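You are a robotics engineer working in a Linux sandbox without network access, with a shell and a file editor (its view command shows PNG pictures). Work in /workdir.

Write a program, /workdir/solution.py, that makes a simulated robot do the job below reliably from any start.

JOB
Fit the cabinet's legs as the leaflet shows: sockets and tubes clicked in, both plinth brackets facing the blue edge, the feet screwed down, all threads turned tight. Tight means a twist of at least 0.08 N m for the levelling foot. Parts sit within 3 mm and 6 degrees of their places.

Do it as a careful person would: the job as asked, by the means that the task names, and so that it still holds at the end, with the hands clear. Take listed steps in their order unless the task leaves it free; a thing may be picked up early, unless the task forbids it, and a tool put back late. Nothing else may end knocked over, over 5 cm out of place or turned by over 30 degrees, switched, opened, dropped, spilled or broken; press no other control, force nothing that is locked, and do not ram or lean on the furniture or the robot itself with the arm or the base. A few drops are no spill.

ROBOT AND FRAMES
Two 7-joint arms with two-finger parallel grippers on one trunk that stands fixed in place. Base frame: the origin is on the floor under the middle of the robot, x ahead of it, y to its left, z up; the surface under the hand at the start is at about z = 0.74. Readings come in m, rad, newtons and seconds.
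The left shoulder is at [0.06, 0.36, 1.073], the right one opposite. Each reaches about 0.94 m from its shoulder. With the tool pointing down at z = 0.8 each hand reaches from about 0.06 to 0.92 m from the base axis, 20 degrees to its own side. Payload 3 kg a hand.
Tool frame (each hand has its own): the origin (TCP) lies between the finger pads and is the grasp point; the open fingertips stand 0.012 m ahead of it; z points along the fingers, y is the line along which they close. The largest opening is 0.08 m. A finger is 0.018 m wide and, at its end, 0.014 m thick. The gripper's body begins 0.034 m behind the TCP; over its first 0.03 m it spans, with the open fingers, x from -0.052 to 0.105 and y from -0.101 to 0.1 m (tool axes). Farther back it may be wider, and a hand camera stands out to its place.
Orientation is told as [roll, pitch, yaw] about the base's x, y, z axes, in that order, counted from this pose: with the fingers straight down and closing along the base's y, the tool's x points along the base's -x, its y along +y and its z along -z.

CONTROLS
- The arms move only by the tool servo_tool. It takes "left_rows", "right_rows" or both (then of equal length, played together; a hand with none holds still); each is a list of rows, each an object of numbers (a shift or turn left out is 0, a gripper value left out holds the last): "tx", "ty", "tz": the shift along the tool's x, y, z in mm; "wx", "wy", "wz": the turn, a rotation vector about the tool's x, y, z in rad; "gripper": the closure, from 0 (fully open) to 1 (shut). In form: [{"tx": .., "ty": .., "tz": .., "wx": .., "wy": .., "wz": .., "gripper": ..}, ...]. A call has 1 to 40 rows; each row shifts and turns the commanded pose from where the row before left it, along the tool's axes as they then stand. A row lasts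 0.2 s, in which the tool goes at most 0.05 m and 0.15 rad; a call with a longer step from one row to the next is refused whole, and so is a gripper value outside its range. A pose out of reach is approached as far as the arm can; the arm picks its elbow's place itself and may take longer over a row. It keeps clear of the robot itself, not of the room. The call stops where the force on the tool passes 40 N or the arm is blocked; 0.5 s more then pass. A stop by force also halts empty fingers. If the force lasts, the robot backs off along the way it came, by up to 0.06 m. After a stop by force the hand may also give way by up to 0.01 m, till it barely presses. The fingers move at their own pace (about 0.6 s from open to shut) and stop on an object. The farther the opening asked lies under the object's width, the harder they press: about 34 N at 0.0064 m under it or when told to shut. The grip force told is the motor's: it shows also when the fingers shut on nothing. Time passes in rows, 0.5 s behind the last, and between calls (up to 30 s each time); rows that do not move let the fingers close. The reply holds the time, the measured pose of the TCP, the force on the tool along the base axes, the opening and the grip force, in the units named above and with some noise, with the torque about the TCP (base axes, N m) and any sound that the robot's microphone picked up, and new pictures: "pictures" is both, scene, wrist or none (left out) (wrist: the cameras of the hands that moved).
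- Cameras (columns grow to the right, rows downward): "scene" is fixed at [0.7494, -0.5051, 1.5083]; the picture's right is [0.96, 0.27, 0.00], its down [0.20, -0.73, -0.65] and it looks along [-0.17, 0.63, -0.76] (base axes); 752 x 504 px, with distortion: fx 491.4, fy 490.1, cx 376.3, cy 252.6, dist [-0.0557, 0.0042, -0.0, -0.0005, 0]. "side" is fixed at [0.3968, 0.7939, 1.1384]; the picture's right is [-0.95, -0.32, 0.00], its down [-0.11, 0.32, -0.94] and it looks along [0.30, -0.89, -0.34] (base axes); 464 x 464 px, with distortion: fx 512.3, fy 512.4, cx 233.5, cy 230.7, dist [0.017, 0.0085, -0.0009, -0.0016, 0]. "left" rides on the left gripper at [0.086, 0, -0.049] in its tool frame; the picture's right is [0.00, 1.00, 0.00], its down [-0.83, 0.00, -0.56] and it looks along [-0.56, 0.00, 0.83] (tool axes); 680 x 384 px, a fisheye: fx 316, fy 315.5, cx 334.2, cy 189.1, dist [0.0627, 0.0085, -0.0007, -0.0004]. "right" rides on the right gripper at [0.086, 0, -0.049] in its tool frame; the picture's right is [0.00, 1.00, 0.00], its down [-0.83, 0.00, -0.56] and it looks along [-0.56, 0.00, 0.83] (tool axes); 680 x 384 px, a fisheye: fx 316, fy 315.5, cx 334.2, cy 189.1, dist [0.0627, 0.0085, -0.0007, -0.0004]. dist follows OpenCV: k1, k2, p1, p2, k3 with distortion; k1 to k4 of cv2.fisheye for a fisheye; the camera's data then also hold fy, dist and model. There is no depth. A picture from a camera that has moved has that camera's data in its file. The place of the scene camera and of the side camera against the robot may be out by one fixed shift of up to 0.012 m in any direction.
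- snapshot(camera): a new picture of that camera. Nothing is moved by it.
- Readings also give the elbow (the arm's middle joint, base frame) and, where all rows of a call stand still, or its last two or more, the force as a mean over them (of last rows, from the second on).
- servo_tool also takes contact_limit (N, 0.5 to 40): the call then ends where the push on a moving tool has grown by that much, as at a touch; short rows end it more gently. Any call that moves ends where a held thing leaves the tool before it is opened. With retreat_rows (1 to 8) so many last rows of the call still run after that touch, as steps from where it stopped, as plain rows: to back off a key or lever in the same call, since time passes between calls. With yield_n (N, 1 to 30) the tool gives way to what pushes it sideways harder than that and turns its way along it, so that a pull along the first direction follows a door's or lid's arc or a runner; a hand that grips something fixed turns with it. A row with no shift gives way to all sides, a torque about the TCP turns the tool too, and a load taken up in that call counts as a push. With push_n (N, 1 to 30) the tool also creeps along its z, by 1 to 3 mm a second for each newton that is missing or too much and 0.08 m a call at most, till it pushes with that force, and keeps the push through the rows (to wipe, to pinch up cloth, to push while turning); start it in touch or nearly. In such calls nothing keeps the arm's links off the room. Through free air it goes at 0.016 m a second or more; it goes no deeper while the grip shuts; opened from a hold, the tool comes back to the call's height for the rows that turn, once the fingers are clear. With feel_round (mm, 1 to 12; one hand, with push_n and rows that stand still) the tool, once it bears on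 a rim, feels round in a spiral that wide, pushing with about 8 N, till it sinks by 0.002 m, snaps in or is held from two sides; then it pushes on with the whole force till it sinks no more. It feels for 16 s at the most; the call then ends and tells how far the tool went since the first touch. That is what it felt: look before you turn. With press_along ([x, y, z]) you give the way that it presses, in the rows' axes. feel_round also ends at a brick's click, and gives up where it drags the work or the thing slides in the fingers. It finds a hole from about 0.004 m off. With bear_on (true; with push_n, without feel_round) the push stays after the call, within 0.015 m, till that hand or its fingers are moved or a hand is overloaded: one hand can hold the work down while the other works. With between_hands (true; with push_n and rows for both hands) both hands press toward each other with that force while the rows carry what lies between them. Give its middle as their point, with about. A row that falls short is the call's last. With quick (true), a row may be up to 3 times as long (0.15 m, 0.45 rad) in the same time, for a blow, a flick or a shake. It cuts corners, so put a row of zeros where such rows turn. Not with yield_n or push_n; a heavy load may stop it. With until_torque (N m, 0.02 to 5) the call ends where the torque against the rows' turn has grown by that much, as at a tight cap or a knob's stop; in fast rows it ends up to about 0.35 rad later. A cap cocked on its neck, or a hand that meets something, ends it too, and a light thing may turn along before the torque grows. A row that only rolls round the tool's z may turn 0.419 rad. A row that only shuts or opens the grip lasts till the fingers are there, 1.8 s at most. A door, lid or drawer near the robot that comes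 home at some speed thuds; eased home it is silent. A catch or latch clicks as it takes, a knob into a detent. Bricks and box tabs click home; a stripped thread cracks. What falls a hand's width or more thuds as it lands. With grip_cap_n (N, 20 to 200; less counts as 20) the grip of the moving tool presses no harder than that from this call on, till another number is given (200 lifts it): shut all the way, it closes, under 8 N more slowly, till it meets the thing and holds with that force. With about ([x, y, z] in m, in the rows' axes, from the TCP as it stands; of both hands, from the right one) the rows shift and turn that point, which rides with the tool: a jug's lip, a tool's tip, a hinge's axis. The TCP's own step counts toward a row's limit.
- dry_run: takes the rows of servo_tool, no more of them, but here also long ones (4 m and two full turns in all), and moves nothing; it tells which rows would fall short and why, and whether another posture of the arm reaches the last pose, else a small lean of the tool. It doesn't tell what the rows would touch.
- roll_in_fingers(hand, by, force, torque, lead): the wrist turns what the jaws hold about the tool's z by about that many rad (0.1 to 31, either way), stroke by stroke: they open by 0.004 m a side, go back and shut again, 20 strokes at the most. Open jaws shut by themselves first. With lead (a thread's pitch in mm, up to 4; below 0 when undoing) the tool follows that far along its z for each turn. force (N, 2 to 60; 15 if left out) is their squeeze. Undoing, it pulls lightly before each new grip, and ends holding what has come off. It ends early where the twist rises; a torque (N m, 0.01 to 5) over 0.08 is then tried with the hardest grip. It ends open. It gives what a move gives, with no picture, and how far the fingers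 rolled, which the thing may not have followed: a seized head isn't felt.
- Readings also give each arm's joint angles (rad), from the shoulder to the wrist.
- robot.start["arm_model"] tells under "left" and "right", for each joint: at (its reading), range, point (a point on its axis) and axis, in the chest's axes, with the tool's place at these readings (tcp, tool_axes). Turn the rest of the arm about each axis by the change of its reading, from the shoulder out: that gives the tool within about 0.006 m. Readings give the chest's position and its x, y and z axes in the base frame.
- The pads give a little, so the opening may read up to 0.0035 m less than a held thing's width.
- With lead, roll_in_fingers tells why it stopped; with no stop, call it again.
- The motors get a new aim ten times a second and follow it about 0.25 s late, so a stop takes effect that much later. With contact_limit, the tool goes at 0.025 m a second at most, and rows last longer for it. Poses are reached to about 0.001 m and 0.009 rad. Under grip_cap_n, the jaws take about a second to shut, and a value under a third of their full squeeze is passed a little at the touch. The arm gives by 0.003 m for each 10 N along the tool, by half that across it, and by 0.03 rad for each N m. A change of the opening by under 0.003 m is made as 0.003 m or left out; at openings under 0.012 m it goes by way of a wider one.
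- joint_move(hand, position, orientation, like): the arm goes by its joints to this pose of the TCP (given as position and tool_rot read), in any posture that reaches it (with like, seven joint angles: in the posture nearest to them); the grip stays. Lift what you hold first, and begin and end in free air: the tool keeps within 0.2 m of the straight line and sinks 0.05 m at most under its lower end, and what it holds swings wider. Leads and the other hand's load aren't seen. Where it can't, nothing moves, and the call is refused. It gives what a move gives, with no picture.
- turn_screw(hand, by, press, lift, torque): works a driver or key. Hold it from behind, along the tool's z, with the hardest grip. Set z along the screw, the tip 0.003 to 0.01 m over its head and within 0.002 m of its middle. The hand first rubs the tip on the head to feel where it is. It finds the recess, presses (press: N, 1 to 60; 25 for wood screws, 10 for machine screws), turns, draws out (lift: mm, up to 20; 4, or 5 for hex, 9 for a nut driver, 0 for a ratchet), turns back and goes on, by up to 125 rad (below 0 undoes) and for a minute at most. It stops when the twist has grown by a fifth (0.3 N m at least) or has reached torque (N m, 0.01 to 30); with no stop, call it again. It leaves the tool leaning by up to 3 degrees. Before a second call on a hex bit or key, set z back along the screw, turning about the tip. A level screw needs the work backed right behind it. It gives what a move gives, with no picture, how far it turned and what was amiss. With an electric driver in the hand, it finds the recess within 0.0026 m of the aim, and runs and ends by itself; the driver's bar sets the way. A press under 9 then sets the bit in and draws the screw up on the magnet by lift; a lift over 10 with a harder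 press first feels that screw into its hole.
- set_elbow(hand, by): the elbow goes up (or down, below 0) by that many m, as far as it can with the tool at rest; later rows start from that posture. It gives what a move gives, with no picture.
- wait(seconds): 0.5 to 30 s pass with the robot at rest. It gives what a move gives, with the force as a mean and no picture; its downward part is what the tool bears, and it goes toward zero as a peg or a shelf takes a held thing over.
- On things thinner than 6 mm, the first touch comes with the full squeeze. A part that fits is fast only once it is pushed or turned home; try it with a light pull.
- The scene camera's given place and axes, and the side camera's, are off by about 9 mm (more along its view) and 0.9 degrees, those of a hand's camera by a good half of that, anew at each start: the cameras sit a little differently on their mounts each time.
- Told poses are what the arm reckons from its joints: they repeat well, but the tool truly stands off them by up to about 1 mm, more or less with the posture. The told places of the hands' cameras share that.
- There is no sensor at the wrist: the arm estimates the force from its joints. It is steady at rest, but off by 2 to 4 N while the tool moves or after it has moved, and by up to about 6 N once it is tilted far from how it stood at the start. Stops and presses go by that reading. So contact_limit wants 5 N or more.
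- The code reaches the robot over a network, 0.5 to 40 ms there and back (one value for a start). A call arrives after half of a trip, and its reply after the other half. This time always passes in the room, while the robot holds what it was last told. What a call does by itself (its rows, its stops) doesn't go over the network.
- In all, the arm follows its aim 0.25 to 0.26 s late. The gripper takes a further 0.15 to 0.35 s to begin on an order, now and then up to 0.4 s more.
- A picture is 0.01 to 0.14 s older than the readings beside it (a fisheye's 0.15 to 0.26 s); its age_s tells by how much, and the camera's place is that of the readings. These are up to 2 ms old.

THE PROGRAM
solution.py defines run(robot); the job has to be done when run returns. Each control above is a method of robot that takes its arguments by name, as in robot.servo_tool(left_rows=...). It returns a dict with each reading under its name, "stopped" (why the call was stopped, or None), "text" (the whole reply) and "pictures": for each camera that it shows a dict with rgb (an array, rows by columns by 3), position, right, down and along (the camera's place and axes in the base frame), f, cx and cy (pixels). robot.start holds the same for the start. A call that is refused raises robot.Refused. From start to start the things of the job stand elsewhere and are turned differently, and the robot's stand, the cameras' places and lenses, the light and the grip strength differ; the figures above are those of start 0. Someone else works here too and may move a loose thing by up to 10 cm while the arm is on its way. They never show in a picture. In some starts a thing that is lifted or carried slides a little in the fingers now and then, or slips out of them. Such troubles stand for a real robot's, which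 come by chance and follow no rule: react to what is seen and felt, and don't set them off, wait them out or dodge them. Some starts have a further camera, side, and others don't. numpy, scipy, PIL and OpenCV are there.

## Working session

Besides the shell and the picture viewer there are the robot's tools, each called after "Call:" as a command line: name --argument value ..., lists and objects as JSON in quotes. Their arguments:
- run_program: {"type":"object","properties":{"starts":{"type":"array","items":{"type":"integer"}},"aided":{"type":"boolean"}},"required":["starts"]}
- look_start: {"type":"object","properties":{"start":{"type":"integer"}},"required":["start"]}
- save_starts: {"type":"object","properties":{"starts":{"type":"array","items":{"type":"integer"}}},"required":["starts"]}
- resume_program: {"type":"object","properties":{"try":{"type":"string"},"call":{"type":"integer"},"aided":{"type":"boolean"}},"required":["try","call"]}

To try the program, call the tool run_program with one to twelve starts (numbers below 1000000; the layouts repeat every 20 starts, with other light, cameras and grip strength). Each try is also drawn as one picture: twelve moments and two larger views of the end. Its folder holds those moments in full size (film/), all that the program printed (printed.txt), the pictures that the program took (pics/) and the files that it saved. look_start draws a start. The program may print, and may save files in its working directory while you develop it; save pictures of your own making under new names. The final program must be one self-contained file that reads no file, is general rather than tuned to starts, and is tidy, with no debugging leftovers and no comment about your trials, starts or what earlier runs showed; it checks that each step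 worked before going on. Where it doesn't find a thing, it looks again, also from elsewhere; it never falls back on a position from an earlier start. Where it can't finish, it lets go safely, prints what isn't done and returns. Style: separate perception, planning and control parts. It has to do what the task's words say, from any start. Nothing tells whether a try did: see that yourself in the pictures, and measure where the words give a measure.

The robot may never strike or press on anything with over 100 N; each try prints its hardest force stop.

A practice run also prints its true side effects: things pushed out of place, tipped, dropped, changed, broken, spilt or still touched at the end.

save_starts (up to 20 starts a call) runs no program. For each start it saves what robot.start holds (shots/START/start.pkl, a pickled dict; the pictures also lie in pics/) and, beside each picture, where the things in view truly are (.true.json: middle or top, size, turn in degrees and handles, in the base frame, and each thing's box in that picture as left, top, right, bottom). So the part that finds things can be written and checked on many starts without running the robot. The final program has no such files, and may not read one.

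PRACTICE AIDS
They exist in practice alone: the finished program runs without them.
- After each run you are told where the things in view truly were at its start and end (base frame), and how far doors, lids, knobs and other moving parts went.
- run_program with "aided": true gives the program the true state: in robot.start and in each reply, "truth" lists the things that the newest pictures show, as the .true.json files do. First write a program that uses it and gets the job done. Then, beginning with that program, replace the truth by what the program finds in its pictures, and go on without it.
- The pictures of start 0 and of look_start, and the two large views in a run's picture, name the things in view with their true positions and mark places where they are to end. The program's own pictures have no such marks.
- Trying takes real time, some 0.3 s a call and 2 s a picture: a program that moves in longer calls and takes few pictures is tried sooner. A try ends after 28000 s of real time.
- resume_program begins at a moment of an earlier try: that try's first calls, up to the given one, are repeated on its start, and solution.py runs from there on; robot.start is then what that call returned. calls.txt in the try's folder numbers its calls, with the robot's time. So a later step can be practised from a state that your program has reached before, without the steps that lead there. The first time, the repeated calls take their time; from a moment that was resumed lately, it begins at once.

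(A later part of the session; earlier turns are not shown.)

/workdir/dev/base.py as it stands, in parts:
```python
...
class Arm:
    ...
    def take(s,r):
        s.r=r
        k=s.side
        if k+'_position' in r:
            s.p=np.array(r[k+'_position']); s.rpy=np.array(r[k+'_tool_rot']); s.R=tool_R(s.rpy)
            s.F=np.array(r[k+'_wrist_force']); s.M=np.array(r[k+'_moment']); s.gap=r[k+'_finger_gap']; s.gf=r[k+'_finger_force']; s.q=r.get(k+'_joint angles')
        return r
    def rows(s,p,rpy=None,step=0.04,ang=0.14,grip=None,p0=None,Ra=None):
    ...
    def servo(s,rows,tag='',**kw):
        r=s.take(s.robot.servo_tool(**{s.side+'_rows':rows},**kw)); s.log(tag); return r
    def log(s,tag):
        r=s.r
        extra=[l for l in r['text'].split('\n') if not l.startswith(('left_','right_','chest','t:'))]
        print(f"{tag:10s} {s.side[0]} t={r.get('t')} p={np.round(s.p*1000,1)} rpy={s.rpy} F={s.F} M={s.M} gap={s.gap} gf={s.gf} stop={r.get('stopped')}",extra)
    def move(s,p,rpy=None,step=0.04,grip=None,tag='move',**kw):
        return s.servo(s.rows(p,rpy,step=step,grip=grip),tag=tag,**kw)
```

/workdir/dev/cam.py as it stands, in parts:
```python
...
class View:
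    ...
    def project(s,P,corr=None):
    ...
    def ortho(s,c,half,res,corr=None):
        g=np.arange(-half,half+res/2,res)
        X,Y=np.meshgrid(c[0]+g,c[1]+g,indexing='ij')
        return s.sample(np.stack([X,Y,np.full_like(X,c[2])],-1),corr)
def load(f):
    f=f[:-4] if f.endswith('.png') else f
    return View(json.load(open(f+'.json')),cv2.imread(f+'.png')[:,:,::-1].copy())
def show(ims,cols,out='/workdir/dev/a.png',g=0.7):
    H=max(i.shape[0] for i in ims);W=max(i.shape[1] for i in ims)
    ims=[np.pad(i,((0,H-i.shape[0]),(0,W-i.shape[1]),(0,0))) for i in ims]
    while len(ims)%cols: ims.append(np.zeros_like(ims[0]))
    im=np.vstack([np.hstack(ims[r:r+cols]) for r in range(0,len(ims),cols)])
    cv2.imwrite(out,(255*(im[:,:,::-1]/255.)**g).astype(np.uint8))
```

Call:
run_program --starts '[0,1,6,15]'

```text
start 0: the program ran to its end; ended at 57 s after 28 calls; force stops 0; side effects: none; picture: runs/003_start0/film.png
truly, at the start (base frame, m): plinth bracket middle [0.788, 0.308, 0.77], turned -90.0 degrees; plinth bracket middle [0.788, -0.208, 0.77], turned -90.0 degrees; leg socket middle [0.54, 0.263, 0.783], turned -90.0 degrees; leg socket middle [0.63, 0.263, 0.783], turned -90.0 degrees; leg socket middle [0.54, 0.353, 0.783], turned -90.0 degrees; leg socket middle [0.63, 0.353, 0.783], turned -90.0 degrees; leg tube middle [0.715, 0.263, 0.808], turned -90.0 degrees; leg tube middle [0.715, 0.353, 0.808], turned -90.0 degrees; leg tube middle [0.715, -0.163, 0.808], turned -90.0 degrees; leg tube middle [0.715, -0.253, 0.808], turned -90.0 degrees; levelling foot middle [0.54, -0.163, 0.796], turned -90.0 degrees; levelling foot middle [0.63, -0.163, 0.796], turned -90.0 degrees; levelling foot middle [0.54,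 -0.253, 0.796], turned -90.0 degrees; levelling foot middle [0.63, -0.253, 0.796], turned -90.0 degrees; cabinet floor panel middle [0.665, 0.05, 0.767], turned -90.0 degrees; cabinet legs board middle [0.66, 0.05, 0.76], turned -90.0 degrees
truly, at the end (base frame, m): plinth bracket middle [0.788, 0.308, 0.77], turned -90.0 degrees; plinth bracket middle [0.788, -0.208, 0.77], turned -90.0 degrees; leg socket middle [0.54, 0.263, 0.783], turned -90.0 degrees; leg socket middle [0.63, 0.263, 0.783], turned -90.0 degrees; leg socket middle [0.54, 0.353, 0.783], turned -90.0 degrees; leg socket middle [0.63, 0.353, 0.783], turned -90.0 degrees; leg tube middle [0.715, 0.263, 0.808], turned -90.0 degrees; leg tube middle [0.715, 0.353, 0.808], turned -90.0 degrees; leg tube middle [0.715, -0.163, 0.808], turned -90.0 degrees; leg tube middle [0.715, -0.253, 0.808], turned -90.0 degrees; levelling foot middle [0.54, -0.163, 0.796], turned -90.0 degrees; levelling foot middle [0.63, -0.163, 0.796], turned -90.0 degrees; levelling foot middle [0.54, -0.253, 0.796], turned -90.0 degrees; levelling foot middle [0.63, -0.253, 0.796], turned -90.0 degrees; cabinet floor panel middle [0.665, 0.05, 0.767], turned -90.0 degrees; cabinet legs board middle [0.66, 0.05, 0.76], turned -90.0 degrees
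[1.571, -4.538]"]
move       r t=35.4 p=[ 640.5 -148.6  999.8] rpy=[ 0.    -0.002  0.   ] F=[-0.5  0.2  0.6] M=[-0.04 -0.07  0.01] gap=0.0799 gf=0.1 stop=None ["right joints allow a turn about the tool's z of: [1.745, -4.538]"]
move       r t=37.9 p=[ 638.9 -109.6  929.6] rpy=[-0.005 -0.004 -1.305] F=[-1.4  0.1  0.7] M=[-0.03 -0.13  0.24] gap=0.0799 gf=0.0 stop=None ["right joints allow a turn about the tool's z of: [0.524, -5.934]"]
move       r t=41.2 p=[619.6 -71.6 930.5] rpy=[0.    0.001 0.002] F=[ 1.1 -0.9  1.5] M=[ 0.19  0.32 -0.03] gap=0.0799 gf=0.0 stop=None ["right joints allow a turn about the tool's z of: [1.745, -4.712]"]
move       r t=43.7 p=[620.1 -69.3 930.5] rpy=[0.    0.002 1.307] F=[-0.5 -1.8  1.9] M=[ 0.19 -0.01  0.09] gap=0.0799 gf=0.1 stop=None ["right joints allow a turn about the tool's z of: [2.967, -3.316]"]
move       r t=46.2 p=[660.5 -50.5 930.7] rpy=[ 0.009  0.496 -0.002] F=[ 0.1 -1.8  1.6] M=[ 0.2   0.   -0.09] gap=0.0799 gf=0.1 stop=None ["right joints allow a turn about the tool's z of: [1.745, -4.363]"]
move       r t=47.9 p=[579.3 -99.8 929.6] rpy=[ 0.    -0.296  0.003] F=[2.1 0.2 0.1] M=[0.09 0.13 0.03] gap=0.0799 gf=0.2 stop=None ["right joints allow a turn about the tool's z of: [1.396, -4.887]"]
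move       r t=49.2 p=[620.7 -50.4 930.4] rpy=[ 0.449 -0.004 -0.003] F=[-0.2 -2.   0.2] M=[ 0.38 -0.06  0.04] gap=0.0799 gf=0.1 stop=None ["right joints allow a turn about the tool's z of: [2.094, -4.538]"]
move       r t=51.1 p=[ 619.8 -110.4  930. ] rpy=[-0.45   0.002  0.004] F=[-1.3  0.8  1.7] M=[-0.1   0.01  0.04] gap=0.0799 gf=0.1 stop=None ["right joints allow a turn about the tool's z of: [1.396, -4.538]"]
move       r t=52.4 p=[ 620.2 -207.5  899.6] rpy=[ 0.    -0.003 -0.002] F=[0.  0.9 0.6] M=[0.05 0.11 0.05] gap=0.0799 gf=0.1 stop=None ["right joints allow a turn about the tool's z of: [1.92, -4.538]"]
move       r t=53.8 p=[ 740.4 -208.   910.1] rpy=[ 0.004  0.007 -0.001] F=[-0.8 -2.1  0.1] M=[0.19 0.03 0.1 ] gap=0.0799 gf=0.1 stop=None ["right joints allow a turn about the tool's z of: [2.269, -4.363]"]
move       r t=54.7 p=[ 799.5 -208.4  900.3] rpy=[-0.004  0.    -0.002] F=[ 0.4 -1.1  0.8] M=[ 0.19  0.12 -0.02] gap=0.0799 gf=0.1 stop=None ["right joints allow a turn about the tool's z of: [2.094, -4.189]"]
move       r t=57.1 p=[ 599.6 -208.2  998.8] rpy=[-0.005 -0.002 -0.002] F=[ 1.6 -0.5  2. ] M=[ 0.14  0.16 -0.08] gap=0.0799 gf=0.1 stop=None ["right joints allow a turn about the tool's z of: [1.745, -3.84]"]

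start 1: the program ran to its end; ended at 58 s after 28 calls; force stops 0; side effects: none; picture: runs/003_start1/film.png
truly, at the start (base frame, m): plinth bracket middle [0.788, 0.308, 0.77], turned -90.0 degrees; plinth bracket middle [0.788, -0.208, 0.77], turned -90.0 degrees; leg socket middle [0.54, 0.263, 0.783], turned -90.0 degrees; leg socket middle [0.63, 0.263, 0.783], turned -90.0 degrees; leg socket middle [0.54, 0.353, 0.783], turned -90.0 degrees; leg socket middle [0.63, 0.353, 0.783], turned -90.0 degrees; leg tube middle [0.715, 0.263, 0.808], turned -90.0 degrees; leg tube middle [0.715, 0.353, 0.808], turned -90.0 degrees; leg tube middle [0.715, -0.163, 0.808], turned -90.0 degrees; leg tube middle [0.715, -0.253, 0.808], turned -90.0 degrees; levelling foot middle [0.54, -0.163, 0.796], turned -90.0 degrees; levelling foot middle [0.63, -0.163, 0.796], turned -90.0 degrees; levelling foot middle [0.54, -0.253, 0.796], turned -90.0 degrees; levelling foot middle [0.63, -0.253, 0.796], turned -90.0 degrees; cabinet floor panel middle [0.665, 0.05, 0.767], turned -90.0 degrees; cabinet legs board middle [0.66, 0.05, 0.76], turned -90.0 degrees
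truly, at the end (base frame, m): plinth bracket middle [0.788, 0.308, 0.77], turned -90.0 degrees; plinth bracket middle [0.788, -0.208, 0.77], turned -90.0 degrees; leg socket middle [0.54, 0.263, 0.783], turned -90.0 degrees; leg socket middle [0.63, 0.263, 0.783], turned -90.0 degrees; leg socket middle [0.54, 0.353, 0.783], turned -90.0 degrees; leg socket middle [0.63, 0.353, 0.783], turned -90.0 degrees; leg tube middle [0.715, 0.263, 0.808], turned -90.0 degrees; leg tube middle [0.715, 0.353, 0.808], turned -90.0 degrees; leg tube middle [0.715, -0.163, 0.808], turned -90.0 degrees; leg tube middle [0.715, -0.253, 0.808], turned -90.0 degrees; levelling foot middle [0.54, -0.163, 0.796], turned -90.0 degrees; levelling foot middle [0.63, -0.163, 0.796], turned -90.0 degrees; levelling foot middle [0.54, -0.253, 0.796], turned -90.0 degrees; levelling foot middle [0.63, -0.253, 0.796], turned -90.0 degrees; cabinet floor panel middle [0.665, 0.05, 0.767], turned -90.0 degrees; cabinet legs board middle [0.66, 0.05, 0.76], turned -90.0 degrees
ts allow a turn about the tool's z of: [1.571, -4.538]"]
move       r t=35.7 p=[ 640.5 -148.3  998.5] rpy=[0. 0. 0.] F=[-0.4  0.2 -0.1] M=[ 0.02 -0.03  0.01] gap=0.08 gf=0.1 stop=None ["right joints allow a turn about the tool's z of: [1.745, -4.538]"]
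move       r t=39.0 p=[ 639.9 -111.3  930. ] rpy=[ 0.    -0.005 -1.3  ] F=[-1.4 -1.9 -1.2] M=[ 0.15 -0.23 -0.09] gap=0.08 gf=0.0 stop=None ["right joints allow a turn about the tool's z of: [0.524, -5.934]"]
move       r t=41.6 p=[619.9 -69.7 930.2] rpy=[0.003 0.002 0.   ] F=[-1.8 -2.2 -1.8] M=[ 0.32 -0.25 -0.03] gap=0.08 gf=0.1 stop=None ["right joints allow a turn about the tool's z of: [1.745, -4.712]"]
move       r t=44.2 p=[620.7 -70.7 930.8] rpy=[0.  0.  1.3] F=[-1.3 -0.4  1.5] M=[0.02 0.01 0.  ] gap=0.08 gf=0.0 stop=None ["right joints allow a turn about the tool's z of: [2.967, -3.316]"]
move       r t=46.7 p=[659.6 -49.9 930.5] rpy=[0.004 0.499 0.001] F=[ 0.4 -1.8  0. ] M=[ 0.18  0.13 -0.2 ] gap=0.08 gf=0.1 stop=None ["right joints allow a turn about the tool's z of: [1.745, -4.363]"]
move       r t=48.6 p=[579.2 -99.9 929.6] rpy=[ 0.    -0.302 -0.004] F=[-0.8  1.9 -0.4] M=[-0.2   0.03 -0.19] gap=0.08 gf=0.0 stop=None ["right joints allow a turn about the tool's z of: [1.396, -4.887]"]
move       r t=50.0 p=[621.  -49.3 929.8] rpy=[0.449 0.005 0.007] F=[-3.5 -1.1 -3.1] M=[ 0.2  -0.1  -0.11] gap=0.08 gf=0.1 stop=None ["right joints allow a turn about the tool's z of: [2.094, -4.538]"]
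move       r t=52.1 p=[ 619.2 -110.3  930.4] rpy=[-0.452 -0.002  0.   ] F=[-1.7 -0.4 -1.8] M=[-0.1  -0.08 -0.08] gap=0.08 gf=0.1 stop=None ["right joints allow a turn about the tool's z of: [1.396, -4.538]"]
move       r t=53.5 p=[ 620.  -208.2  900.3] rpy=[0.007 0.    0.002] F=[-1.1 -0.4 -1.3] M=[ 0.06  0.12 -0.17] gap=0.08 gf=0.1 stop=None ["right joints allow a turn about the tool's z of: [1.92, -4.538]"]
move       r t=54.8 p=[ 739.8 -208.3  908.7] rpy=[-0.002  0.     0.   ] F=[-1.3 -0.3  0.9] M=[-0.12 -0.03 -0.1 ] gap=0.08 gf=0.0 stop=None ["right joints allow a turn about the tool's z of: [2.269, -4.189]"]
move       r t=55.8 p=[ 799.7 -208.5  900.5] rpy=[-0.002 -0.002  0.002] F=[-2.1  0.   0.1] M=[-0.14 -0.29 -0.1 ] gap=0.08 gf=0.0 stop=None ["right joints allow a turn about the tool's z of: [2.094, -4.189]"]
move       r t=58.3 p=[ 600.8 -206.  1000.2] rpy=[-0.002 -0.002  0.   ] F=[-1.7 -1.6 -2.4] M=[ 0.18 -0.14  0.05] gap=0.08 gf=0.2 stop=None ["right joints allow a turn about the tool's z of: [1.745, -3.84]"]

start 6: the program ran to its end; ended at 59 s after 28 calls; force stops 0; side effects: none; picture: runs/003_start6/film.png
truly, at the start (base frame, m): plinth bracket middle [0.788, 0.308, 0.77], turned -90.0 degrees; plinth bracket middle [0.788, -0.208, 0.77], turned -90.0 degrees; leg socket middle [0.54, 0.263, 0.783], turned -90.0 degrees; leg socket middle [0.63, 0.263, 0.783], turned -90.0 degrees; leg socket middle [0.54, 0.353, 0.783], turned -90.0 degrees; leg socket middle [0.63, 0.353, 0.783], turned -90.0 degrees; leg tube middle [0.715, 0.263, 0.808], turned -90.0 degrees; leg tube middle [0.715, 0.353, 0.808], turned -90.0 degrees; leg tube middle [0.715, -0.163, 0.808], turned -90.0 degrees; leg tube middle [0.715, -0.253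, 0.808], turned -90.0 degrees; levelling foot middle [0.54, -0.163, 0.796], turned -90.0 degrees; levelling foot middle [0.63, -0.163, 0.796], turned -90.0 degrees; levelling foot middle [0.54, -0.253, 0.796], turned -90.0 degrees; levelling foot middle [0.63, -0.253, 0.796], turned -90.0 degrees; cabinet floor panel middle [0.665, 0.05, 0.767], turned -90.0 degrees; cabinet legs board middle [0.66, 0.05, 0.76], turned -90.0 degrees
truly, at the end (base frame, m): plinth bracket middle [0.788, 0.308, 0.77], turned -90.0 degrees; plinth bracket middle [0.788, -0.208, 0.77], turned -90.0 degrees; leg socket middle [0.54, 0.263, 0.783], turned -90.0 degrees; leg socket middle [0.63, 0.263, 0.783], turned -90.0 degrees; leg socket middle [0.54, 0.353, 0.783], turned -90.0 degrees; leg socket middle [0.63, 0.353, 0.783], turned -90.0 degrees; leg tube middle [0.715, 0.263, 0.808], turned -90.0 degrees; leg tube middle [0.715, 0.353, 0.808], turned -90.0 degrees; leg tube middle [0.715, -0.163, 0.808], turned -90.0 degrees; leg tube middle [0.715, -0.253, 0.808], turned -90.0 degrees; levelling foot middle [0.54, -0.163, 0.796], turned -90.0 degrees; levelling foot middle [0.63, -0.163, 0.796], turned -90.0 degrees; levelling foot middle [0.54, -0.253, 0.796], turned -90.0 degrees; levelling foot middle [0.63, -0.253, 0.796], turned -90.0 degrees; cabinet floor panel middle [0.665, 0.05, 0.767], turned -90.0 degrees; cabinet legs board middle [0.66, 0.05, 0.76], turned -90.0 degrees
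ut the tool's z of: [1.571, -4.538]"]
move       r t=35.2 p=[ 639.5 -148.1  999.6] rpy=[0. 0. 0.] F=[0.2 1.1 1.6] M=[-0.14  0.2   0.  ] gap=0.0801 gf=0.0 stop=None ["right joints allow a turn about the tool's z of: [1.745, -4.538]"]
move       r t=37.7 p=[ 640.2 -110.1  929.8] rpy=[ 0.     0.003 -1.305] F=[ 0.3  0.  -0.2] M=[0.01 0.41 0.18] gap=0.0801 gf=0.1 stop=None ["right joints allow a turn about the tool's z of: [0.524, -5.934]"]
move       r t=41.0 p=[619.6 -70.4 929.7] rpy=[-0.004 -0.001  0.002] F=[0.6 0.3 0.7] M=[-0.15  0.24  0.14] gap=0.0801 gf=0.1 stop=None ["right joints allow a turn about the tool's z of: [1.745, -4.712]"]
move       r t=43.5 p=[620.5 -70.4 929.5] rpy=[0.002 0.002 1.302] F=[-0.3  1.   0.1] M=[-0.16  0.36  0.16] gap=0.0801 gf=0.1 stop=None ["right joints allow a turn about the tool's z of: [2.967, -3.316]"]
move       r t=46.1 p=[659.2 -49.7 930.8] rpy=[0.    0.501 0.004] F=[ 0.4 -0.8  1. ] M=[-0.01  0.21  0.08] gap=0.0801 gf=0.0 stop=None ["right joints allow a turn about the tool's z of: [1.745, -4.363]"]
move       r t=47.8 p=[580.6 -99.9 928.9] rpy=[ 0.003 -0.304 -0.008] F=[ 1.6  1.2 -1.2] M=[-0.03  0.52  0.05] gap=0.0801 gf=0.2 stop=None ["right joints allow a turn about the tool's z of: [1.396, -4.887]"]
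move       r t=49.2 p=[619.5 -49.7 930.7] rpy=[0.448 0.005 0.002] F=[-0.9  0.3  1.1] M=[0.02 0.23 0.07] gap=0.0801 gf=0.1 stop=None ["right joints allow a turn about the tool's z of: [2.094, -4.538]"]
move       r t=51.9 p=[ 620.4 -110.3  928.5] rpy=[-0.447 -0.007 -0.002] F=[-0.8  0.5  0.3] M=[0.07 0.43 0.31] gap=0.0801 gf=0.1 stop=None ["right joints allow a turn about the tool's z of: [1.396, -4.538]"]
move       r t=53.2 p=[ 620.5 -208.1  900.4] rpy=[0.004 0.    0.001] F=[ 1.1  1.7 -0.1] M=[-0.17  0.49  0.05] gap=0.0801 gf=0.1 stop=None ["right joints allow a turn about the tool's z of: [1.92, -4.538]"]
move       r t=55.1 p=[ 739.8 -207.   910. ] rpy=[-0.005  0.005  0.002] F=[ 0.5  0.8 -0.8] M=[-0.06  0.36  0.15] gap=0.0801 gf=0.1 stop=None ["right joints allow a turn about the tool's z of: [2.269, -4.363]"]
move       r t=56.0 p=[ 799.6 -207.6  900.3] rpy=[0.    0.    0.003] F=[ 0.9 -0.1 -0.2] M=[ 0.14  0.31 -0.04] gap=0.0801 gf=0.1 stop=None ["right joints allow a turn about the tool's z of: [2.094, -4.189]"]
move       r t=58.5 p=[ 600.6 -207.6  999.4] rpy=[ 0.    -0.003  0.002] F=[-0.7  0.3  0.1] M=[-0.1   0.29 -0.02] gap=0.0801 gf=0.0 stop=None ["right joints allow a turn about the tool's z of: [1.745, -4.014]"]

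start 15: the program ran to its end; ended at 56 s after 28 calls; force stops 0; side effects: none; picture: runs/003_start15/film.png
truly, at the start (base frame, m): plinth bracket middle [0.788, 0.308, 0.77], turned -90.0 degrees; plinth bracket middle [0.788, -0.208, 0.77], turned -90.0 degrees; leg socket middle [0.54, 0.263, 0.783], turned -90.0 degrees; leg socket middle [0.63, 0.263, 0.783], turned -90.0 degrees; leg socket middle [0.54, 0.353, 0.783], turned -90.0 degrees; leg socket middle [0.63, 0.353, 0.783], turned -90.0 degrees; leg tube middle [0.715, 0.263, 0.808], turned -90.0 degrees; leg tube middle [0.715, 0.353, 0.808], turned -90.0 degrees; leg tube middle [0.715, -0.163, 0.808], turned -90.0 degrees; leg tube middle [0.715, -0.253, 0.808], turned -90.0 degrees; levelling foot middle [0.54, -0.163, 0.796], turned -90.0 degrees; levelling foot middle [0.63, -0.163, 0.796], turned -90.0 degrees; levelling foot middle [0.54, -0.253, 0.796], turned -90.0 degrees; levelling foot middle [0.63, -0.253, 0.796], turned -90.0 degrees; cabinet legs board middle [0.66, 0.05, 0.76], turned -90.0 degrees; cabinet floor panel middle [0.665, 0.05, 0.767], turned -90.0 degrees
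truly, at the end (base frame, m): plinth bracket middle [0.788, 0.308, 0.77], turned -90.0 degrees; plinth bracket middle [0.788, -0.208, 0.77], turned -90.0 degrees; leg socket middle [0.54, 0.263, 0.783], turned -90.0 degrees; leg socket middle [0.63, 0.263, 0.783], turned -90.0 degrees; leg socket middle [0.54, 0.353, 0.783], turned -90.0 degrees; leg socket middle [0.63, 0.353, 0.783], turned -90.0 degrees; leg tube middle [0.715, 0.263, 0.808], turned -90.0 degrees; leg tube middle [0.715, 0.353, 0.808], turned -90.0 degrees; leg tube middle [0.715, -0.163, 0.808], turned -90.0 degrees; leg tube middle [0.715, -0.253, 0.808], turned -90.0 degrees; levelling foot middle [0.54, -0.163, 0.796], turned -90.0 degrees; levelling foot middle [0.63, -0.163, 0.796], turned -90.0 degrees; levelling foot middle [0.54, -0.253, 0.796], turned -90.0 degrees; levelling foot middle [0.63, -0.253, 0.796], turned -90.0 degrees; cabinet floor panel middle [0.665, 0.05, 0.767], turned -90.0 degrees; cabinet legs board middle [0.66, 0.05, 0.76], turned -90.0 degrees
.538]"]
move       r t=34.3 p=[ 639.9 -148.6  999.6] rpy=[ 0.002 -0.005  0.   ] F=[-0.9 -1.2  1.1] M=[ 0.   -0.06  0.03] gap=0.0799 gf=0.1 stop=None ["right joints allow a turn about the tool's z of: [1.745, -4.538]"]
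move       r t=37.6 p=[ 640.2 -112.   929.7] rpy=[-0.004 -0.004 -1.295] F=[-0.5  0.8  1.5] M=[-0.26  0.26  0.03] gap=0.0799 gf=0.2 stop=None ["right joints allow a turn about the tool's z of: [0.524, -5.934]"]
move       r t=40.1 p=[619.9 -70.6 929.7] rpy=[ 0.004  0.    -0.002] F=[ 1.  -0.7  1.3] M=[-0.12  0.11  0.08] gap=0.0799 gf=0.1 stop=None ["right joints allow a turn about the tool's z of: [1.745, -4.712]"]
move       r t=42.6 p=[619.6 -69.3 929.8] rpy=[-0.002  0.     1.304] F=[0.5 1.  0.9] M=[-0.27  0.15  0.06] gap=0.0799 gf=0.1 stop=None ["right joints allow a turn about the tool's z of: [2.967, -3.316]"]
move       r t=45.2 p=[660.7 -49.9 930.3] rpy=[ 0.004  0.5   -0.005] F=[0.2 1.2 0.5] M=[-0.51  0.19  0.17] gap=0.0799 gf=0.0 stop=None ["right joints allow a turn about the tool's z of: [1.745, -4.363]"]
move       r t=47.0 p=[ 579.4 -100.4  930.5] rpy=[ 0.    -0.307  0.003] F=[0.8 0.2 1.7] M=[-0.04  0.29 -0.07] gap=0.0799 gf=0.0 stop=None ["right joints allow a turn about the tool's z of: [1.396, -4.887]"]
move       r t=48.4 p=[620.8 -50.  929.5] rpy=[ 0.447  0.009 -0.004] F=[ 0.3 -1.2  0.6] M=[-0.1  -0.02  0.33] gap=0.0799 gf=0.1 stop=None ["right joints allow a turn about the tool's z of: [2.094, -4.538]"]
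move       r t=50.4 p=[ 620.  -110.6  930.4] rpy=[-0.444 -0.005  0.   ] F=[-2.   2.8  1.1] M=[-0.47  0.22 -0.17] gap=0.0799 gf=0.1 stop=None ["right joints allow a turn about the tool's z of: [1.396, -4.538]"]
move       r t=51.7 p=[ 620.  -207.5  899.9] rpy=[0.    0.002 0.005] F=[-0.3  0.6  2.1] M=[-0.28  0.12  0.04] gap=0.0799 gf=0.1 stop=None ["right joints allow a turn about the tool's z of: [1.92, -4.538]"]
move       r t=53.1 p=[ 739.8 -208.7  909.9] rpy=[ 0.     0.002 -0.003] F=[-0.7  1.6  1.7] M=[-0.5   0.06  0.02] gap=0.0799 gf=0.0 stop=None ["right joints allow a turn about the tool's z of: [2.269, -4.363]"]
move       r t=54.0 p=[ 800.1 -208.2  901.1] rpy=[ 0.     0.003 -0.003] F=[-0.7 -0.6  0.7] M=[-0.11  0.04  0.  ] gap=0.0799 gf=0.0 stop=None ["right joints allow a turn about the tool's z of: [2.094, -4.189]"]
move       r t=56.5 p=[ 599.5 -207.7  997.8] rpy=[-0.007 -0.003  0.005] F=[1.7 1.1 1. ] M=[-0.12  0.49  0.02] gap=0.0799 gf=0.1 stop=None ["right joints allow a turn about the tool's z of: [1.745, -4.014]"]
```

```bash
cd /workdir; cat > dev/ba1.py <<'E'
import sys; sys.path.insert(0,'/workdir/dev')
from cam import *
import glob
from scipy.optimize import least_squares
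from scipy.ndimage import map_coordinates, gaussian_filter
def gray(v):
    if not hasattr(v,'g'): v.g=gaussian_filter(v.rgb.astype(np.float32).mean(2),0.6)
    return v.g
def unproject(v,uv):
    d=(uv-v.pp)/v.f; td=np.hypot(*d.T); th=td.copy();k=v.k
    for _ in range(8):
        t2=th*th; th=td/(1+t2*(k[0]+t2*(k[1]+t2*(k[2]+t2*k[3]))))
    return np.c_[d*(np.sin(th)/td)[:,None],np.cos(th)]
def edges(v,corr,C,r,pol,w,n=48):
    a=np.arange(n)*2*np.pi/n; U=np.c_[np.cos(a),np.sin(a),0*a]
    o=np.linspace(-w,w,41)
    uv=v.project(C+U[:,None]*(r+o)[None,:,None],corr)
    ok=((uv>3)&(uv<[676,380])).all((1,2))&~((uv[...,1]>270)).any(1)
    I=map_coordinates(gray(v),[uv[...,1],uv[...,0]],order=3,mode='nearest')
    D=pol*np.gradient(I,axis=1)/np.linalg.norm(np.gradient(uv,axis=1),axis=2)
    j=D[:,1:-1].argmax(1)+1;i=np.arange(n)
    a_,b_,c_=D[i,j-1],D[i,j],D[i,j+1]
    ok&=(b_>3)&(j>1)&(j<39)
    f=0.5*(a_-c_)/np.minimum(a_-2*b_+c_,-1e-6)
    return v.project(C+U*(r+o[j]+f*(o[1]-o[0]))[:,None],corr)[ok]
def coarse(v,C,r,pol,half=0.018,corr=None):
    res=0.0005
    im=v.ortho(C,half+r+0.003,res,corr).astype(np.float32).mean(2); im=np.log(im+15)
    m=int((r+0.003)/res); Y,X=np.mgrid[-m:m+1,-m:m+1]; d=np.hypot(X,Y)*res-r
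    K=(pol*d*np.exp(-d*d/2/0.0008**2)).astype(np.float32); K[K>0]/=K[K>0].sum();K[K<0]/=-K[K<0].sum()
    S=cv2.filter2D(im,-1,K)[m:-m,m:-m]; i,j=np.unravel_index(S.argmax(),S.shape)
    return C+np.array([i-(S.shape[0]-1)/2,j-(S.shape[1]-1)/2,0])*res,S.max()
F=[('hole',[.665+a,.05+b,.776],.0075,1) for a in(-.095,.095) for b in(-.105,.105)]
F+=[('tube',[.715,y,.858],.0115,1) for y in(.263,.353,-.163,-.253)]
F+=[('sock',[x,y,.807],.0163,1) for x in (.54,.63) for y in(.263,.353)]
F+=[('brk',[.791,y,.782],.0165,1) for y in(.308,-.208)]
kinds=['hole','tube','sock','brk']
def solve(run,side):
    V=[load(f) for f in sorted(glob.glob(f'/workdir/runs/{run}/pics/*_{side}.png'))[1:]]
    C=np.array([f[1] for f in F]); corr=np.zeros(6); rad={f[0]:f[2] for f in F}
    for it in range(3):
        O=[]
        for vi,v in enumerate(V):
            for k,f in enumerate(F):
                uv=v.project(C[k],corr)
                if not(20<uv[0]<660 and 15<uv[1]<270) or np.linalg.norm(C[k]-v.c)>0.3: continue
                c=C[k]
                if it==0:
                    c,s=coarse(v,c,rad[f[0]],1)
                    if s<0.15: continue
                e=edges(v,corr,c,rad[f[0]],1,0.0018)
                if len(e)>30: O.append((vi,k,unproject(v,e)))
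        used=sorted(set(o[1] for o in O))
        def res(x,split=False):
            out=[];Rc=Rot.from_rotvec(x[3:6]).as_matrix()
            for vi,k,d in O:
                v=V[vi];c=v.c+v.R@x[:3];D=d@(v.R@Rc).T
                P=x[11:].reshape(-1,3)[k]; t=(P[2]-c[2])/D[:,2]
                q=c[:2]+D[:,:2]*t[:,None]-P[:2]
                out.append((np.hypot(*q.T)-x[6+kinds.index(F[k][0])])*1000)
            if split: return out
            return np.concatenate(out+[(x[11:]-C.ravel())*1,[x[10]]])
        x=np.r_[corr,[rad[k] for k in kinds],0,C.ravel()]
        s=least_squares(res,x,loss='soft_l1',f_scale=0.3,x_scale=1e-3); x=s.x
        corr=x[:6];rad=dict(zip(kinds,x[6:10]));C=x[11:].reshape(-1,3)
    print(run,side,'corr',np.round(corr[:3]*1e3,2),np.round(np.degrees(corr[3:]),2),'rad',{k:round(float(v)*1e3,2) for k,v in rad.items()},'rms',np.sqrt(np.mean(s.fun**2)).round(3),len(O))
    print('   ',' '.join(f"{F[k][0]}{np.round((C[k]-F[k][1])*1e3,1)}" for k in used if sum(o[1]==k for o in O)>2))
    return corr,C,V
if __name__=='__main__':
  for r in (0,1,6,15):
    for side in('left','right'): solve(f'003_start{r}',side)
E
time python3 dev/ba1.py
```

```text
003_start0 left corr [-5.07  4.99 -4.25] [-0.87 -0.25  0.6 ] rad {'hole': 7.64, 'tube': 11.44, 'sock': 16.39, 'brk': 16.23} rms 0.607 32
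    hole[ 3.7 -6.5 -1.1] hole[-4.1 -8.2  2.7] tube[-1.  -1.9  4.9] sock[-0.7 -2.9  4. ] sock[-1.1 -1.8  3.9] sock[-2.  -2.9  6.9]
003_start0 right corr [-1.72 -4.68 -3.49] [-0.42  0.41 -0.5 ] rad {'hole': 7.71, 'tube': 11.35, 'sock': 37967.24, 'brk': 16.71} rms 0.536 23
    hole[ 5.8  6.2 -2.4] hole[-4.   7.1  1.4] tube[0.7 1.2 1.5] tube[ 2.2  0.7 -0. ] brk[ 1.9  2.3 -7.1]
003_start1 left corr [ -7.53  -1.1  -10.6 ] [-0.07  0.24  1.08] rad {'hole': 7.78, 'tube': 11.43, 'sock': 16.9, 'brk': 16.02} rms 0.564 32
    hole[ 2.2 -7.2 -3.6] hole[-3.5 -8.8  3.3] tube[-0.7 -0.8  8.9] sock[-3.5  1.4  2.5] sock[-1.8  5.7  0.8] sock[-0.4  1.2  1.2] sock[-0.5  3.8  3.6]
003_start1 right corr [ 2.47 -6.36  4.25] [-0.91  0.54 -1.17] rad {'hole': 7.54, 'tube': 11.2, 'sock': -268427.12, 'brk': 16.92} rms 0.399 17
    hole[ 5.   4.9 -2.9] hole[-4.6  6.1 -2.6] tube[ 0.1  0.2 -3. ] tube[ 0.6  0.8 -3. ]
003_start6 left corr [ 2.88 -0.02 -5.96] [0.24 0.2  0.53] rad {'hole': 7.62, 'tube': 11.29, 'sock': 16.56, 'brk': 15.98} rms 0.546 38
    hole[ 3.  -6.7  0.1] hole[-5.3 -8.4  2.2] tube[-0.9 -1.5  5. ] sock[-0.9 -0.4  1.8] sock[ 0.3 -0.7  0.9] sock[0.5 0.3 1.9] brk[-4.9 -2.2  0.8]
003_start6 right corr [-2.83 -1.7   1.24] [0.28 0.17 0.  ] rad {'hole': 7.59, 'tube': 11.37, 'sock': -24863.8, 'brk': 16.8} rms 0.625 21
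    hole[6.3 5.1 0.8] hole[-3.1  5.   1.7] tube[1.4 0.1 0.4] tube[ 2.  -0.7  0.2] brk[ 1.9  0.2 -8.7]
003_start15 left corr [ 2.66 -7.38  3.83] [-0.38  0.52  0.62] rad {'hole': 7.7, 'tube': 11.78, 'sock': 16.47, 'brk': 16.44} rms 0.589 38
    hole[ 4.4 -5.7 -1. ] hole[-4.5 -6.  -1.7] tube[ 0.  -1.2 -1.2] sock[ 0.  -1.1 -0.3] sock[-0.5 -1.  -0.9] sock[-0.6 -0.9 -0.8] brk[-1.1 -1.1 -6.5]
003_start15 right corr [ 2.15  5.49 -2.99] [-1.03 -1.12 -0.11] rad {'hole': 7.48, 'tube': 11.24, 'sock': -44373.85, 'brk': -2359.11} rms 0.38 14
    hole[5.7 4.5 2.2] tube[-0.3  2.2  3.2] tube[-1.3  3.9  5.6]
real	0m14.186s
user	0m20.812s
sys	0m0.205s
```

```bash
cd /workdir; sed -i 's/        print(f"{tag:10s}/        P(f"{tag:10s}/' dev/base.py; cat >> dev/base.py <<'E'
    def look(s,p,rpy):
        return s.servo(s.rows(p,rpy)+[{}]*2,tag='look',pictures='wrist')
def P(*a):
    with open('log.txt','a') as f: print(*a,file=f)
E
sed -i "s/if not l.startswith(('left_','right_','chest','t:'))/if not l.startswith(('left_','right_','chest','t:','left joints','right joints'))/" dev/base.py
cat dev/base.py > solution.py; cat >> solution.py <<'E'
def run(robot):
    L=Arm(robot,'left');R=Arm(robot,'right')
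    for A,B,s in ((L,R,1),(R,L,-1)):
        B.move([0.45,-s*0.45,1.08],[0,0,0])
        y=0.05
        A.look([0.66,y+s*0.05,1.02],[0,0,0])
        A.look([0.64,y+s*0.20,1.0],[0,0,0])
        A.look([0.64,y+s*0.16,0.93],[0,0,s*1.3])
        A.move([0.62,y+s*0.12,0.93],[0,0,0])
        A.look([0.62,y+s*0.12,0.93],[0,0,-s*1.3])
        A.look([0.66,y+s*0.10,0.93],[0,0.5,0])
        A.look([0.58,y+s*0.15,0.93],[0,-0.3,0])
        A.look([0.62,y+s*0.10,0.93],[0.45,0,0])
        A.look([0.62,y+s*0.16,0.93],[-0.45,0,0])
        A.look([0.62,y+s*0.258,0.90],[0,0,0])
        A.look([0.74,y+s*0.258,0.91],[0,0,0])
        A.look([0.80,y+s*0.258,0.90],[0,0,0])
        A.move([0.60,y+s*0.258,1.0],[0,0,0])
    A=R
    A.move([0.575,-0.05,0.90],[0,0,0])
    for i in range(3): A.take(robot.wait(seconds=0.5)); A.log('wait')
    for i in range(3): A.servo([{}],'zero')
    for i in range(5): A.servo([{'tx':0.3}],'tx.3')
    for i in range(5): A.servo([{'ty':0.3}],'ty.3')
    for i in range(4): A.servo([{'ty':-1}],'ty-1')
    for i in range(4): A.move([0.575,-0.05,0.90],[0,0,0],tag='again')
    for i in range(4): A.servo([{'tz':10}],'tz10')
    A.servo([{'tz':-5}]*8,'up40')
    A.servo([{'tz':2}]*20,'dn40')
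    A.servo([{'tz':-20}]*2,'up40')
    A.servo([{'tz':10}]*4,'dn40',contact_limit=8)
    A.servo([{'tz':-20}]*2+[{}]*3,'up40')
    A.servo([{'tz':20}]*2+[{}]*3,'dn40')
E
```

```text
(no output)
```

Call:
run_program --starts '[0]'

```text
start 0: the program ran to its end; ended at 97 s after 63 calls; force stops 0; side effects: none; picture: runs/004_start0/film.png
truly, at the start (base frame, m): plinth bracket middle [0.788, 0.308, 0.77], turned -90.0 degrees; plinth bracket middle [0.788, -0.208, 0.77], turned -90.0 degrees; leg socket middle [0.54, 0.263, 0.783], turned -90.0 degrees; leg socket middle [0.63, 0.263, 0.783], turned -90.0 degrees; leg socket middle [0.54, 0.353, 0.783], turned -90.0 degrees; leg socket middle [0.63, 0.353, 0.783], turned -90.0 degrees; leg tube middle [0.715, 0.263, 0.808], turned -90.0 degrees; leg tube middle [0.715, 0.353, 0.808], turned -90.0 degrees; leg tube middle [0.715, -0.163, 0.808], turned -90.0 degrees; leg tube middle [0.715, -0.253, 0.808], turned -90.0 degrees; levelling foot middle [0.54, -0.163, 0.796], turned -90.0 degrees; levelling foot middle [0.63, -0.163, 0.796], turned -90.0 degrees; levelling foot middle [0.54, -0.253, 0.796], turned -90.0 degrees; levelling foot middle [0.63, -0.253, 0.796], turned -90.0 degrees; cabinet floor panel middle [0.665, 0.05, 0.767], turned -90.0 degrees; cabinet legs board middle [0.66, 0.05, 0.76], turned -90.0 degrees
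truly, at the end (base frame, m): plinth bracket middle [0.788, 0.308, 0.77], turned -90.0 degrees; plinth bracket middle [0.788, -0.208, 0.77], turned -90.0 degrees; leg socket middle [0.54, 0.263, 0.783], turned -90.0 degrees; leg socket middle [0.63, 0.263, 0.783], turned -90.0 degrees; leg socket middle [0.54, 0.353, 0.783], turned -90.0 degrees; leg socket middle [0.63, 0.353, 0.783], turned -90.0 degrees; leg tube middle [0.715, 0.263, 0.808], turned -90.0 degrees; leg tube middle [0.715, 0.353, 0.808], turned -90.0 degrees; leg tube middle [0.715, -0.163, 0.808], turned -90.0 degrees; leg tube middle [0.715, -0.253, 0.808], turned -90.0 degrees; levelling foot middle [0.54, -0.163, 0.796], turned -90.0 degrees; levelling foot middle [0.63, -0.163, 0.796], turned -90.0 degrees; levelling foot middle [0.54, -0.253, 0.796], turned -90.0 degrees; levelling foot middle [0.63, -0.253, 0.796], turned -90.0 degrees; cabinet legs board middle [0.66, 0.05, 0.76], turned -90.0 degrees; cabinet floor panel middle [0.665, 0.05, 0.767], turned -90.0 degrees
```

```bash
cd /workdir; ls runs/004_start0; tail -36 runs/004_start0/log.txt | cut -c1-110; cd dev; sed -i 's/(-.095,.095)/(-.09,.09)/; s/(-.105,.105)/(-.1,.1)/' ba1.py; python3 -c "
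from ba1 import *
for s in('left','right'): solve('004_start0',s)"
```

```text
calls.txt
film
film.png
log.txt
pics
printed.txt
solution.py
move       r t=62.4 p=[ 600.6 -208.5 1000.3] rpy=[ 0.002  0.002 -0.002] F=[1.5 0.5 1.5] M=[0.13 0.33 0.  ] gap
move       r t=63.9 p=[575.  -49.9 900.7] rpy=[ 0.    -0.002  0.005] F=[-0.1 -2.   1.6] M=[ 0.36 -0.04 -0.14] 
wait       r t=64.9 p=[574.7 -49.6 900.4] rpy=[ 0.002 -0.002  0.005] F=[-0.2 -2.1  1.6] M=[ 0.37 -0.03 -0.15] 
wait       r t=65.9 p=[574.8 -49.6 900.5] rpy=[ 0.002 -0.002  0.005] F=[-0.1 -2.2  1.6] M=[ 0.37 -0.02 -0.15] 
wait       r t=66.9 p=[574.8 -49.6 900.5] rpy=[ 0.002 -0.002  0.005] F=[-0.1 -2.1  1.6] M=[ 0.37 -0.02 -0.15] 
zero       r t=67.6 p=[574.8 -49.6 900.5] rpy=[ 0.002 -0.002  0.005] F=[-0.2 -2.1  1.6] M=[ 0.37 -0.03 -0.14] 
zero       r t=68.3 p=[574.8 -49.6 900.5] rpy=[ 0.002 -0.002  0.005] F=[-0.2 -2.2  1.6] M=[ 0.36 -0.03 -0.15] 
zero       r t=69.0 p=[574.8 -49.6 900.5] rpy=[ 0.002 -0.002  0.005] F=[-0.2 -2.1  1.5] M=[ 0.37 -0.03 -0.14] 
tx.3       r t=69.7 p=[574.8 -49.6 900.5] rpy=[ 0.002 -0.002  0.005] F=[-0.2 -2.1  1.6] M=[ 0.36 -0.02 -0.15] 
tx.3       r t=70.4 p=[573.6 -49.6 900.4] rpy=[ 0.002 -0.002  0.005] F=[ 0.3 -1.5  1.9] M=[ 0.27  0.09 -0.16] 
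tx.3       r t=71.1 p=[573.7 -49.6 900.5] rpy=[ 0.002 -0.002  0.005] F=[ 0.3 -1.5  1.8] M=[ 0.28  0.09 -0.15] 
tx.3       r t=71.8 p=[573.7 -49.6 900.5] rpy=[ 0.002 -0.002  0.005] F=[ 0.3 -1.5  1.8] M=[ 0.27  0.1  -0.17] 
tx.3       r t=72.5 p=[573.7 -49.6 900.5] rpy=[ 0.002 -0.002  0.005] F=[ 0.3 -1.5  1.8] M=[ 0.28  0.09 -0.17] 
ty.3       r t=73.2 p=[573.7 -49.6 900.5] rpy=[ 0.002 -0.002  0.005] F=[ 0.3 -1.6  1.8] M=[ 0.28  0.1  -0.17] 
ty.3       r t=73.9 p=[573.4 -48.9 900.5] rpy=[ 0.002 -0.002  0.005] F=[ 0.4 -1.4  1.6] M=[ 0.2   0.09 -0.15] 
ty.3       r t=74.6 p=[573.4 -48.9 900.4] rpy=[ 0.002 -0.002  0.005] F=[ 0.4 -1.4  1.6] M=[ 0.21  0.09 -0.15] 
ty.3       r t=75.3 p=[573.4 -48.9 900.5] rpy=[ 0.002 -0.002  0.005] F=[ 0.4 -1.3  1.6] M=[ 0.2   0.1  -0.15] 
ty.3       r t=76.0 p=[572.9 -47.8 900.6] rpy=[ 0.002 -0.002  0.005] F=[ 0.7 -1.7  1.1] M=[ 0.28  0.08 -0.19] 
ty-1       r t=76.7 p=[573.2 -48.9 900.4] rpy=[ 0.002 -0.002  0.005] F=[ 0.4 -1.   1.4] M=[ 0.17  0.11 -0.23] 
ty-1       r t=77.5 p=[572.5 -50.1 900.4] rpy=[ 0.002 -0.002  0.005] F=[ 0.5 -0.8  0.9] M=[ 0.17  0.25 -0.13] 
ty-1       r t=78.2 p=[572.8 -51.  900.5] rpy=[ 0.002 -0.002  0.005] F=[ 0.1 -0.4  0.8] M=[ 0.13  0.26 -0.07] 
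ty-1       r t=78.8 p=[573.2 -52.  900.6] rpy=[ 0.002 -0.002  0.005] F=[ 0.3 -0.6  0.4] M=[ 0.13  0.27 -0.1 ] 
again      r t=79.5 p=[574.6 -50.4 899.9] rpy=[ 0.002 -0.002 -0.003] F=[-1.  -0.1  2.2] M=[ 0.08 -0.09  0.03] 
again      r t=80.3 p=[575.3 -50.2 900.1] rpy=[ 0.     0.007 -0.003] F=[-0.5 -0.3  2. ] M=[0.12 0.06 0.08] gap
again      r t=81.0 p=[575.1 -50.2 900. ] rpy=[ 0.002 -0.002  0.005] F=[-0.6  0.2  1.8] M=[0.08 0.02 0.01] gap
again      r t=81.7 p=[575.1 -48.9 900.1] rpy=[-0.006 -0.003 -0.004] F=[0.  0.7 1.6] M=[ 0.12  0.06 -0.06] gap
tz10       r t=82.4 p=[574.  -49.1 889.4] rpy=[-0.007 -0.003 -0.004] F=[ 0.8 -0.8  2.4] M=[0.29 0.2  0.07] gap
tz10       r t=83.1 p=[575.1 -50.  879.6] rpy=[-0.007 -0.003 -0.004] F=[-0.2  0.7  2.2] M=[-0.07  0.07  0.06] 
tz10       r t=83.8 p=[574.1 -50.1 869.5] rpy=[-0.005 -0.004 -0.004] F=[0.3 0.  1.4] M=[0.07 0.04 0.05] gap=0.
tz10       r t=84.5 p=[575.  -49.5 859.6] rpy=[-0.005 -0.004 -0.004] F=[-1.5 -0.3  2.2] M=[ 0.16 -0.14  0.19] 
up40       r t=86.6 p=[574.5 -49.6 900.6] rpy=[-0.005 -0.004 -0.004] F=[ 1.2 -0.8 -1.4] M=[ 0.12  0.18 -0.06] 
dn40       r t=91.1 p=[574.7 -49.6 860.3] rpy=[-0.005 -0.004 -0.004] F=[-0.1 -0.5  0.1] M=[0.05 0.02 0.24] gap
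up40       r t=92.0 p=[574.4 -49.8 899.9] rpy=[-0.005 -0.004 -0.004] F=[ 0.7 -0.1  0.8] M=[ 0.07  0.15 -0.02] 
dn40       r t=94.1 p=[574.3 -49.7 859.4] rpy=[-0.005 -0.004 -0.004] F=[-0.2  1.8  2.5] M=[-0.03 -0.03  0.23] 
up40       r t=95.6 p=[574.6 -49.8 899.5] rpy=[-0.005 -0.004 -0.004] F=[-0.3 -0.2  0.6] M=[0.05 0.15 0.08] gap
dn40       r t=97.1 p=[574.8 -49.6 860.2] rpy=[-0.005 -0.004 -0.004] F=[-0.9  0.5  0.8] M=[-0.05 -0.07  0.2 ] 
004_start0 left corr [-3.72  6.33  0.87] [-0.18 -0.41  0.3 ] rad {'hole': 7.57, 'tube': 11.24, 'sock': 16.32, 'brk': 16.6} rms 0.431 40
    hole[-0.  -1.1 -0.6] hole[ 0.2 -1.1 -1.1] tube[-0.6 -1.5 -0.5] sock[ 0.6 -1.5 -0.7] sock[ 0.2 -0.7 -1.6] sock[ 0.1 -1.3 -1.3] sock[ 0.1 -1.2 -1.3]
004_start0 right corr [-2.12 -4.56 -2.27] [-0.32  0.38 -0.16] rad {'hole': 7.68, 'tube': 11.42, 'sock': 123840.32, 'brk': 16.84} rms 0.351 23
    hole[ 1.3  0.7 -1. ] hole[ 1.9  1.2 -0.5] tube[ 1.5  0.6 -1.1] tube[ 2.1  0.  -1.7] brk[  1.9   0.6 -10.4]
```

```bash
cd /workdir/dev; cat > t2.py <<'E'
from ba1 import *
for side in('left','right'):
    corr,C,V=solve('004_start0',side)
    for vi,v in enumerate(V):
        out=''
        for k,f in enumerate(F):
            uv=v.project(C[k],corr)
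            if not(20<uv[0]<660 and 15<uv[1]<270) or np.linalg.norm(C[k]-v.c)>0.3: continue
            e=edges(v,corr,C[k],f[2],1,0.0018)
            if len(e)<30: continue
            d=unproject(v,e);c=v.c+v.R@corr[:3];D=d@(v.R@Rot.from_rotvec(corr[3:]).as_matrix()).T
            q=(c[:2]+D[:,:2]*((C[k][2]-c[2])/D[:,2])[:,None]-C[k][:2])*1e3
            s=least_squares(lambda x:np.hypot(*(q-x[:2]).T)-x[2],[0,0,f[2]*1e3],loss='cauchy',f_scale=0.2)
            out+=f" {f[0]}{k}({s.x[0]:.1f},{s.x[1]:.1f} r{s.x[2]:.2f} e{np.median(abs(s.fun)):.2f})"
        print(vi,out)
E
python3 t2.py
```

```text
004_start0 left corr [-3.72  6.33  0.87] [-0.18 -0.41  0.3 ] rad {'hole': 7.57, 'tube': 11.24, 'sock': 16.32, 'brk': 16.6} rms 0.431 40
    hole[-0.  -1.1 -0.6] hole[ 0.2 -1.1 -1.1] tube[-0.6 -1.5 -0.5] sock[ 0.6 -1.5 -0.7] sock[ 0.2 -0.7 -1.6] sock[ 0.1 -1.3 -1.3] sock[ 0.1 -1.2 -1.3]
0 
1  hole1(0.1,-0.2 r7.54 e0.07) tube4(-0.1,-0.2 r11.17 e0.12) tube5(-0.1,-0.2 r11.20 e0.14) sock10(-0.1,-0.1 r16.86 e0.20) sock11(-0.0,-0.5 r16.31 e0.12)
2  hole3(-0.1,-0.2 r7.58 e0.05) sock8(-0.2,-0.0 r16.03 e0.16) sock9(-0.2,-0.0 r16.05 e0.16) sock10(0.2,0.0 r16.32 e0.25)
3  hole1(-0.0,0.1 r7.54 e0.06) hole3(0.0,-0.1 r7.53 e0.07) tube4(-0.3,0.2 r11.18 e0.05)
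4  hole1(-0.1,-0.1 r7.61 e0.05) sock8(-0.1,-0.2 r16.16 e0.11) sock9(0.0,-0.1 r16.10 e0.13) sock10(0.1,-0.1 r16.36 e0.17) sock11(0.1,-0.0 r16.18 e0.14)
5  hole1(-0.2,-0.2 r7.61 e0.04) sock8(0.1,-0.1 r16.24 e0.29) sock9(-0.1,-0.0 r16.26 e0.10) sock10(-0.5,-0.1 r16.09 e0.16) sock11(-0.3,-0.1 r16.02 e0.21)
6  hole1(0.4,0.4 r7.60 e0.04) hole3(0.3,0.4 r7.41 e0.09) tube4(0.4,0.3 r11.15 e0.22) sock10(-0.1,0.3 r16.13 e0.18) sock11(0.1,0.4 r16.04 e0.37)
7  hole1(-0.0,-0.0 r7.63 e0.05) sock8(-0.1,0.2 r16.57 e0.10) sock10(-0.2,0.1 r16.42 e0.19) sock11(0.1,0.6 r16.27 e0.09)
8  hole1(0.0,0.1 r7.55 e0.03) sock10(0.4,-0.1 r17.13 e0.12) sock11(-0.2,0.0 r16.23 e0.18)
9  hole3(-0.7,0.6 r7.50 e0.07) tube4(0.6,-0.2 r11.86 e0.10) tube5(0.2,0.4 r11.50 e0.11) brk12(-0.1,0.1 r16.59 e0.16)
10  hole3(0.2,-0.1 r7.59 e0.05) brk12(0.0,-0.0 r16.54 e0.13)
004_start0 right corr [-2.12 -4.56 -2.27] [-0.32  0.38 -0.16] rad {'hole': 7.68, 'tube': 11.42, 'sock': 123840.32, 'brk': 16.84} rms 0.351 23
    hole[ 1.3  0.7 -1. ] hole[ 1.9  1.2 -0.5] tube[ 1.5  0.6 -1.1] tube[ 2.1  0.  -1.7] brk[  1.9   0.6 -10.4]
0 
1  hole0(0.1,-0.2 r7.64 e0.05) tube6(0.1,-0.2 r11.37 e0.11) tube7(0.1,-0.1 r11.41 e0.13)
2  hole0(-0.0,0.1 r7.62 e0.05) hole2(-0.1,0.1 r7.71 e0.09)
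3  hole0(0.0,0.2 r7.68 e0.09) hole2(0.0,-0.4 r7.63 e0.11) tube6(-0.1,0.0 r11.33 e0.05) brk13(0.0,-0.1 r16.62 e0.10)
4  hole0(-0.1,-0.2 r7.71 e0.08)
5  hole0(0.3,0.1 r7.71 e0.07)
6  hole0(0.3,-0.1 r7.71 e0.06)
7  hole0(-0.1,0.3 r7.72 e0.07) tube7(-0.0,0.0 r11.37 e0.24)
8  hole0(-0.6,-0.3 r7.68 e0.05)
9  hole2(-0.1,0.1 r7.68 e0.09) tube6(-0.1,0.2 r11.40 e0.11) tube7(0.6,-0.1 r12.09 e0.14) brk13(0.1,-0.2 r16.81 e0.13)
10  hole2(0.2,0.2 r7.75 e0.05) tube6(0.1,-0.0 r11.42 e0.06) tube7(-0.5,-0.2 r11.46 e0.06) brk13(0.3,0.1 r17.29 e0.21)
```

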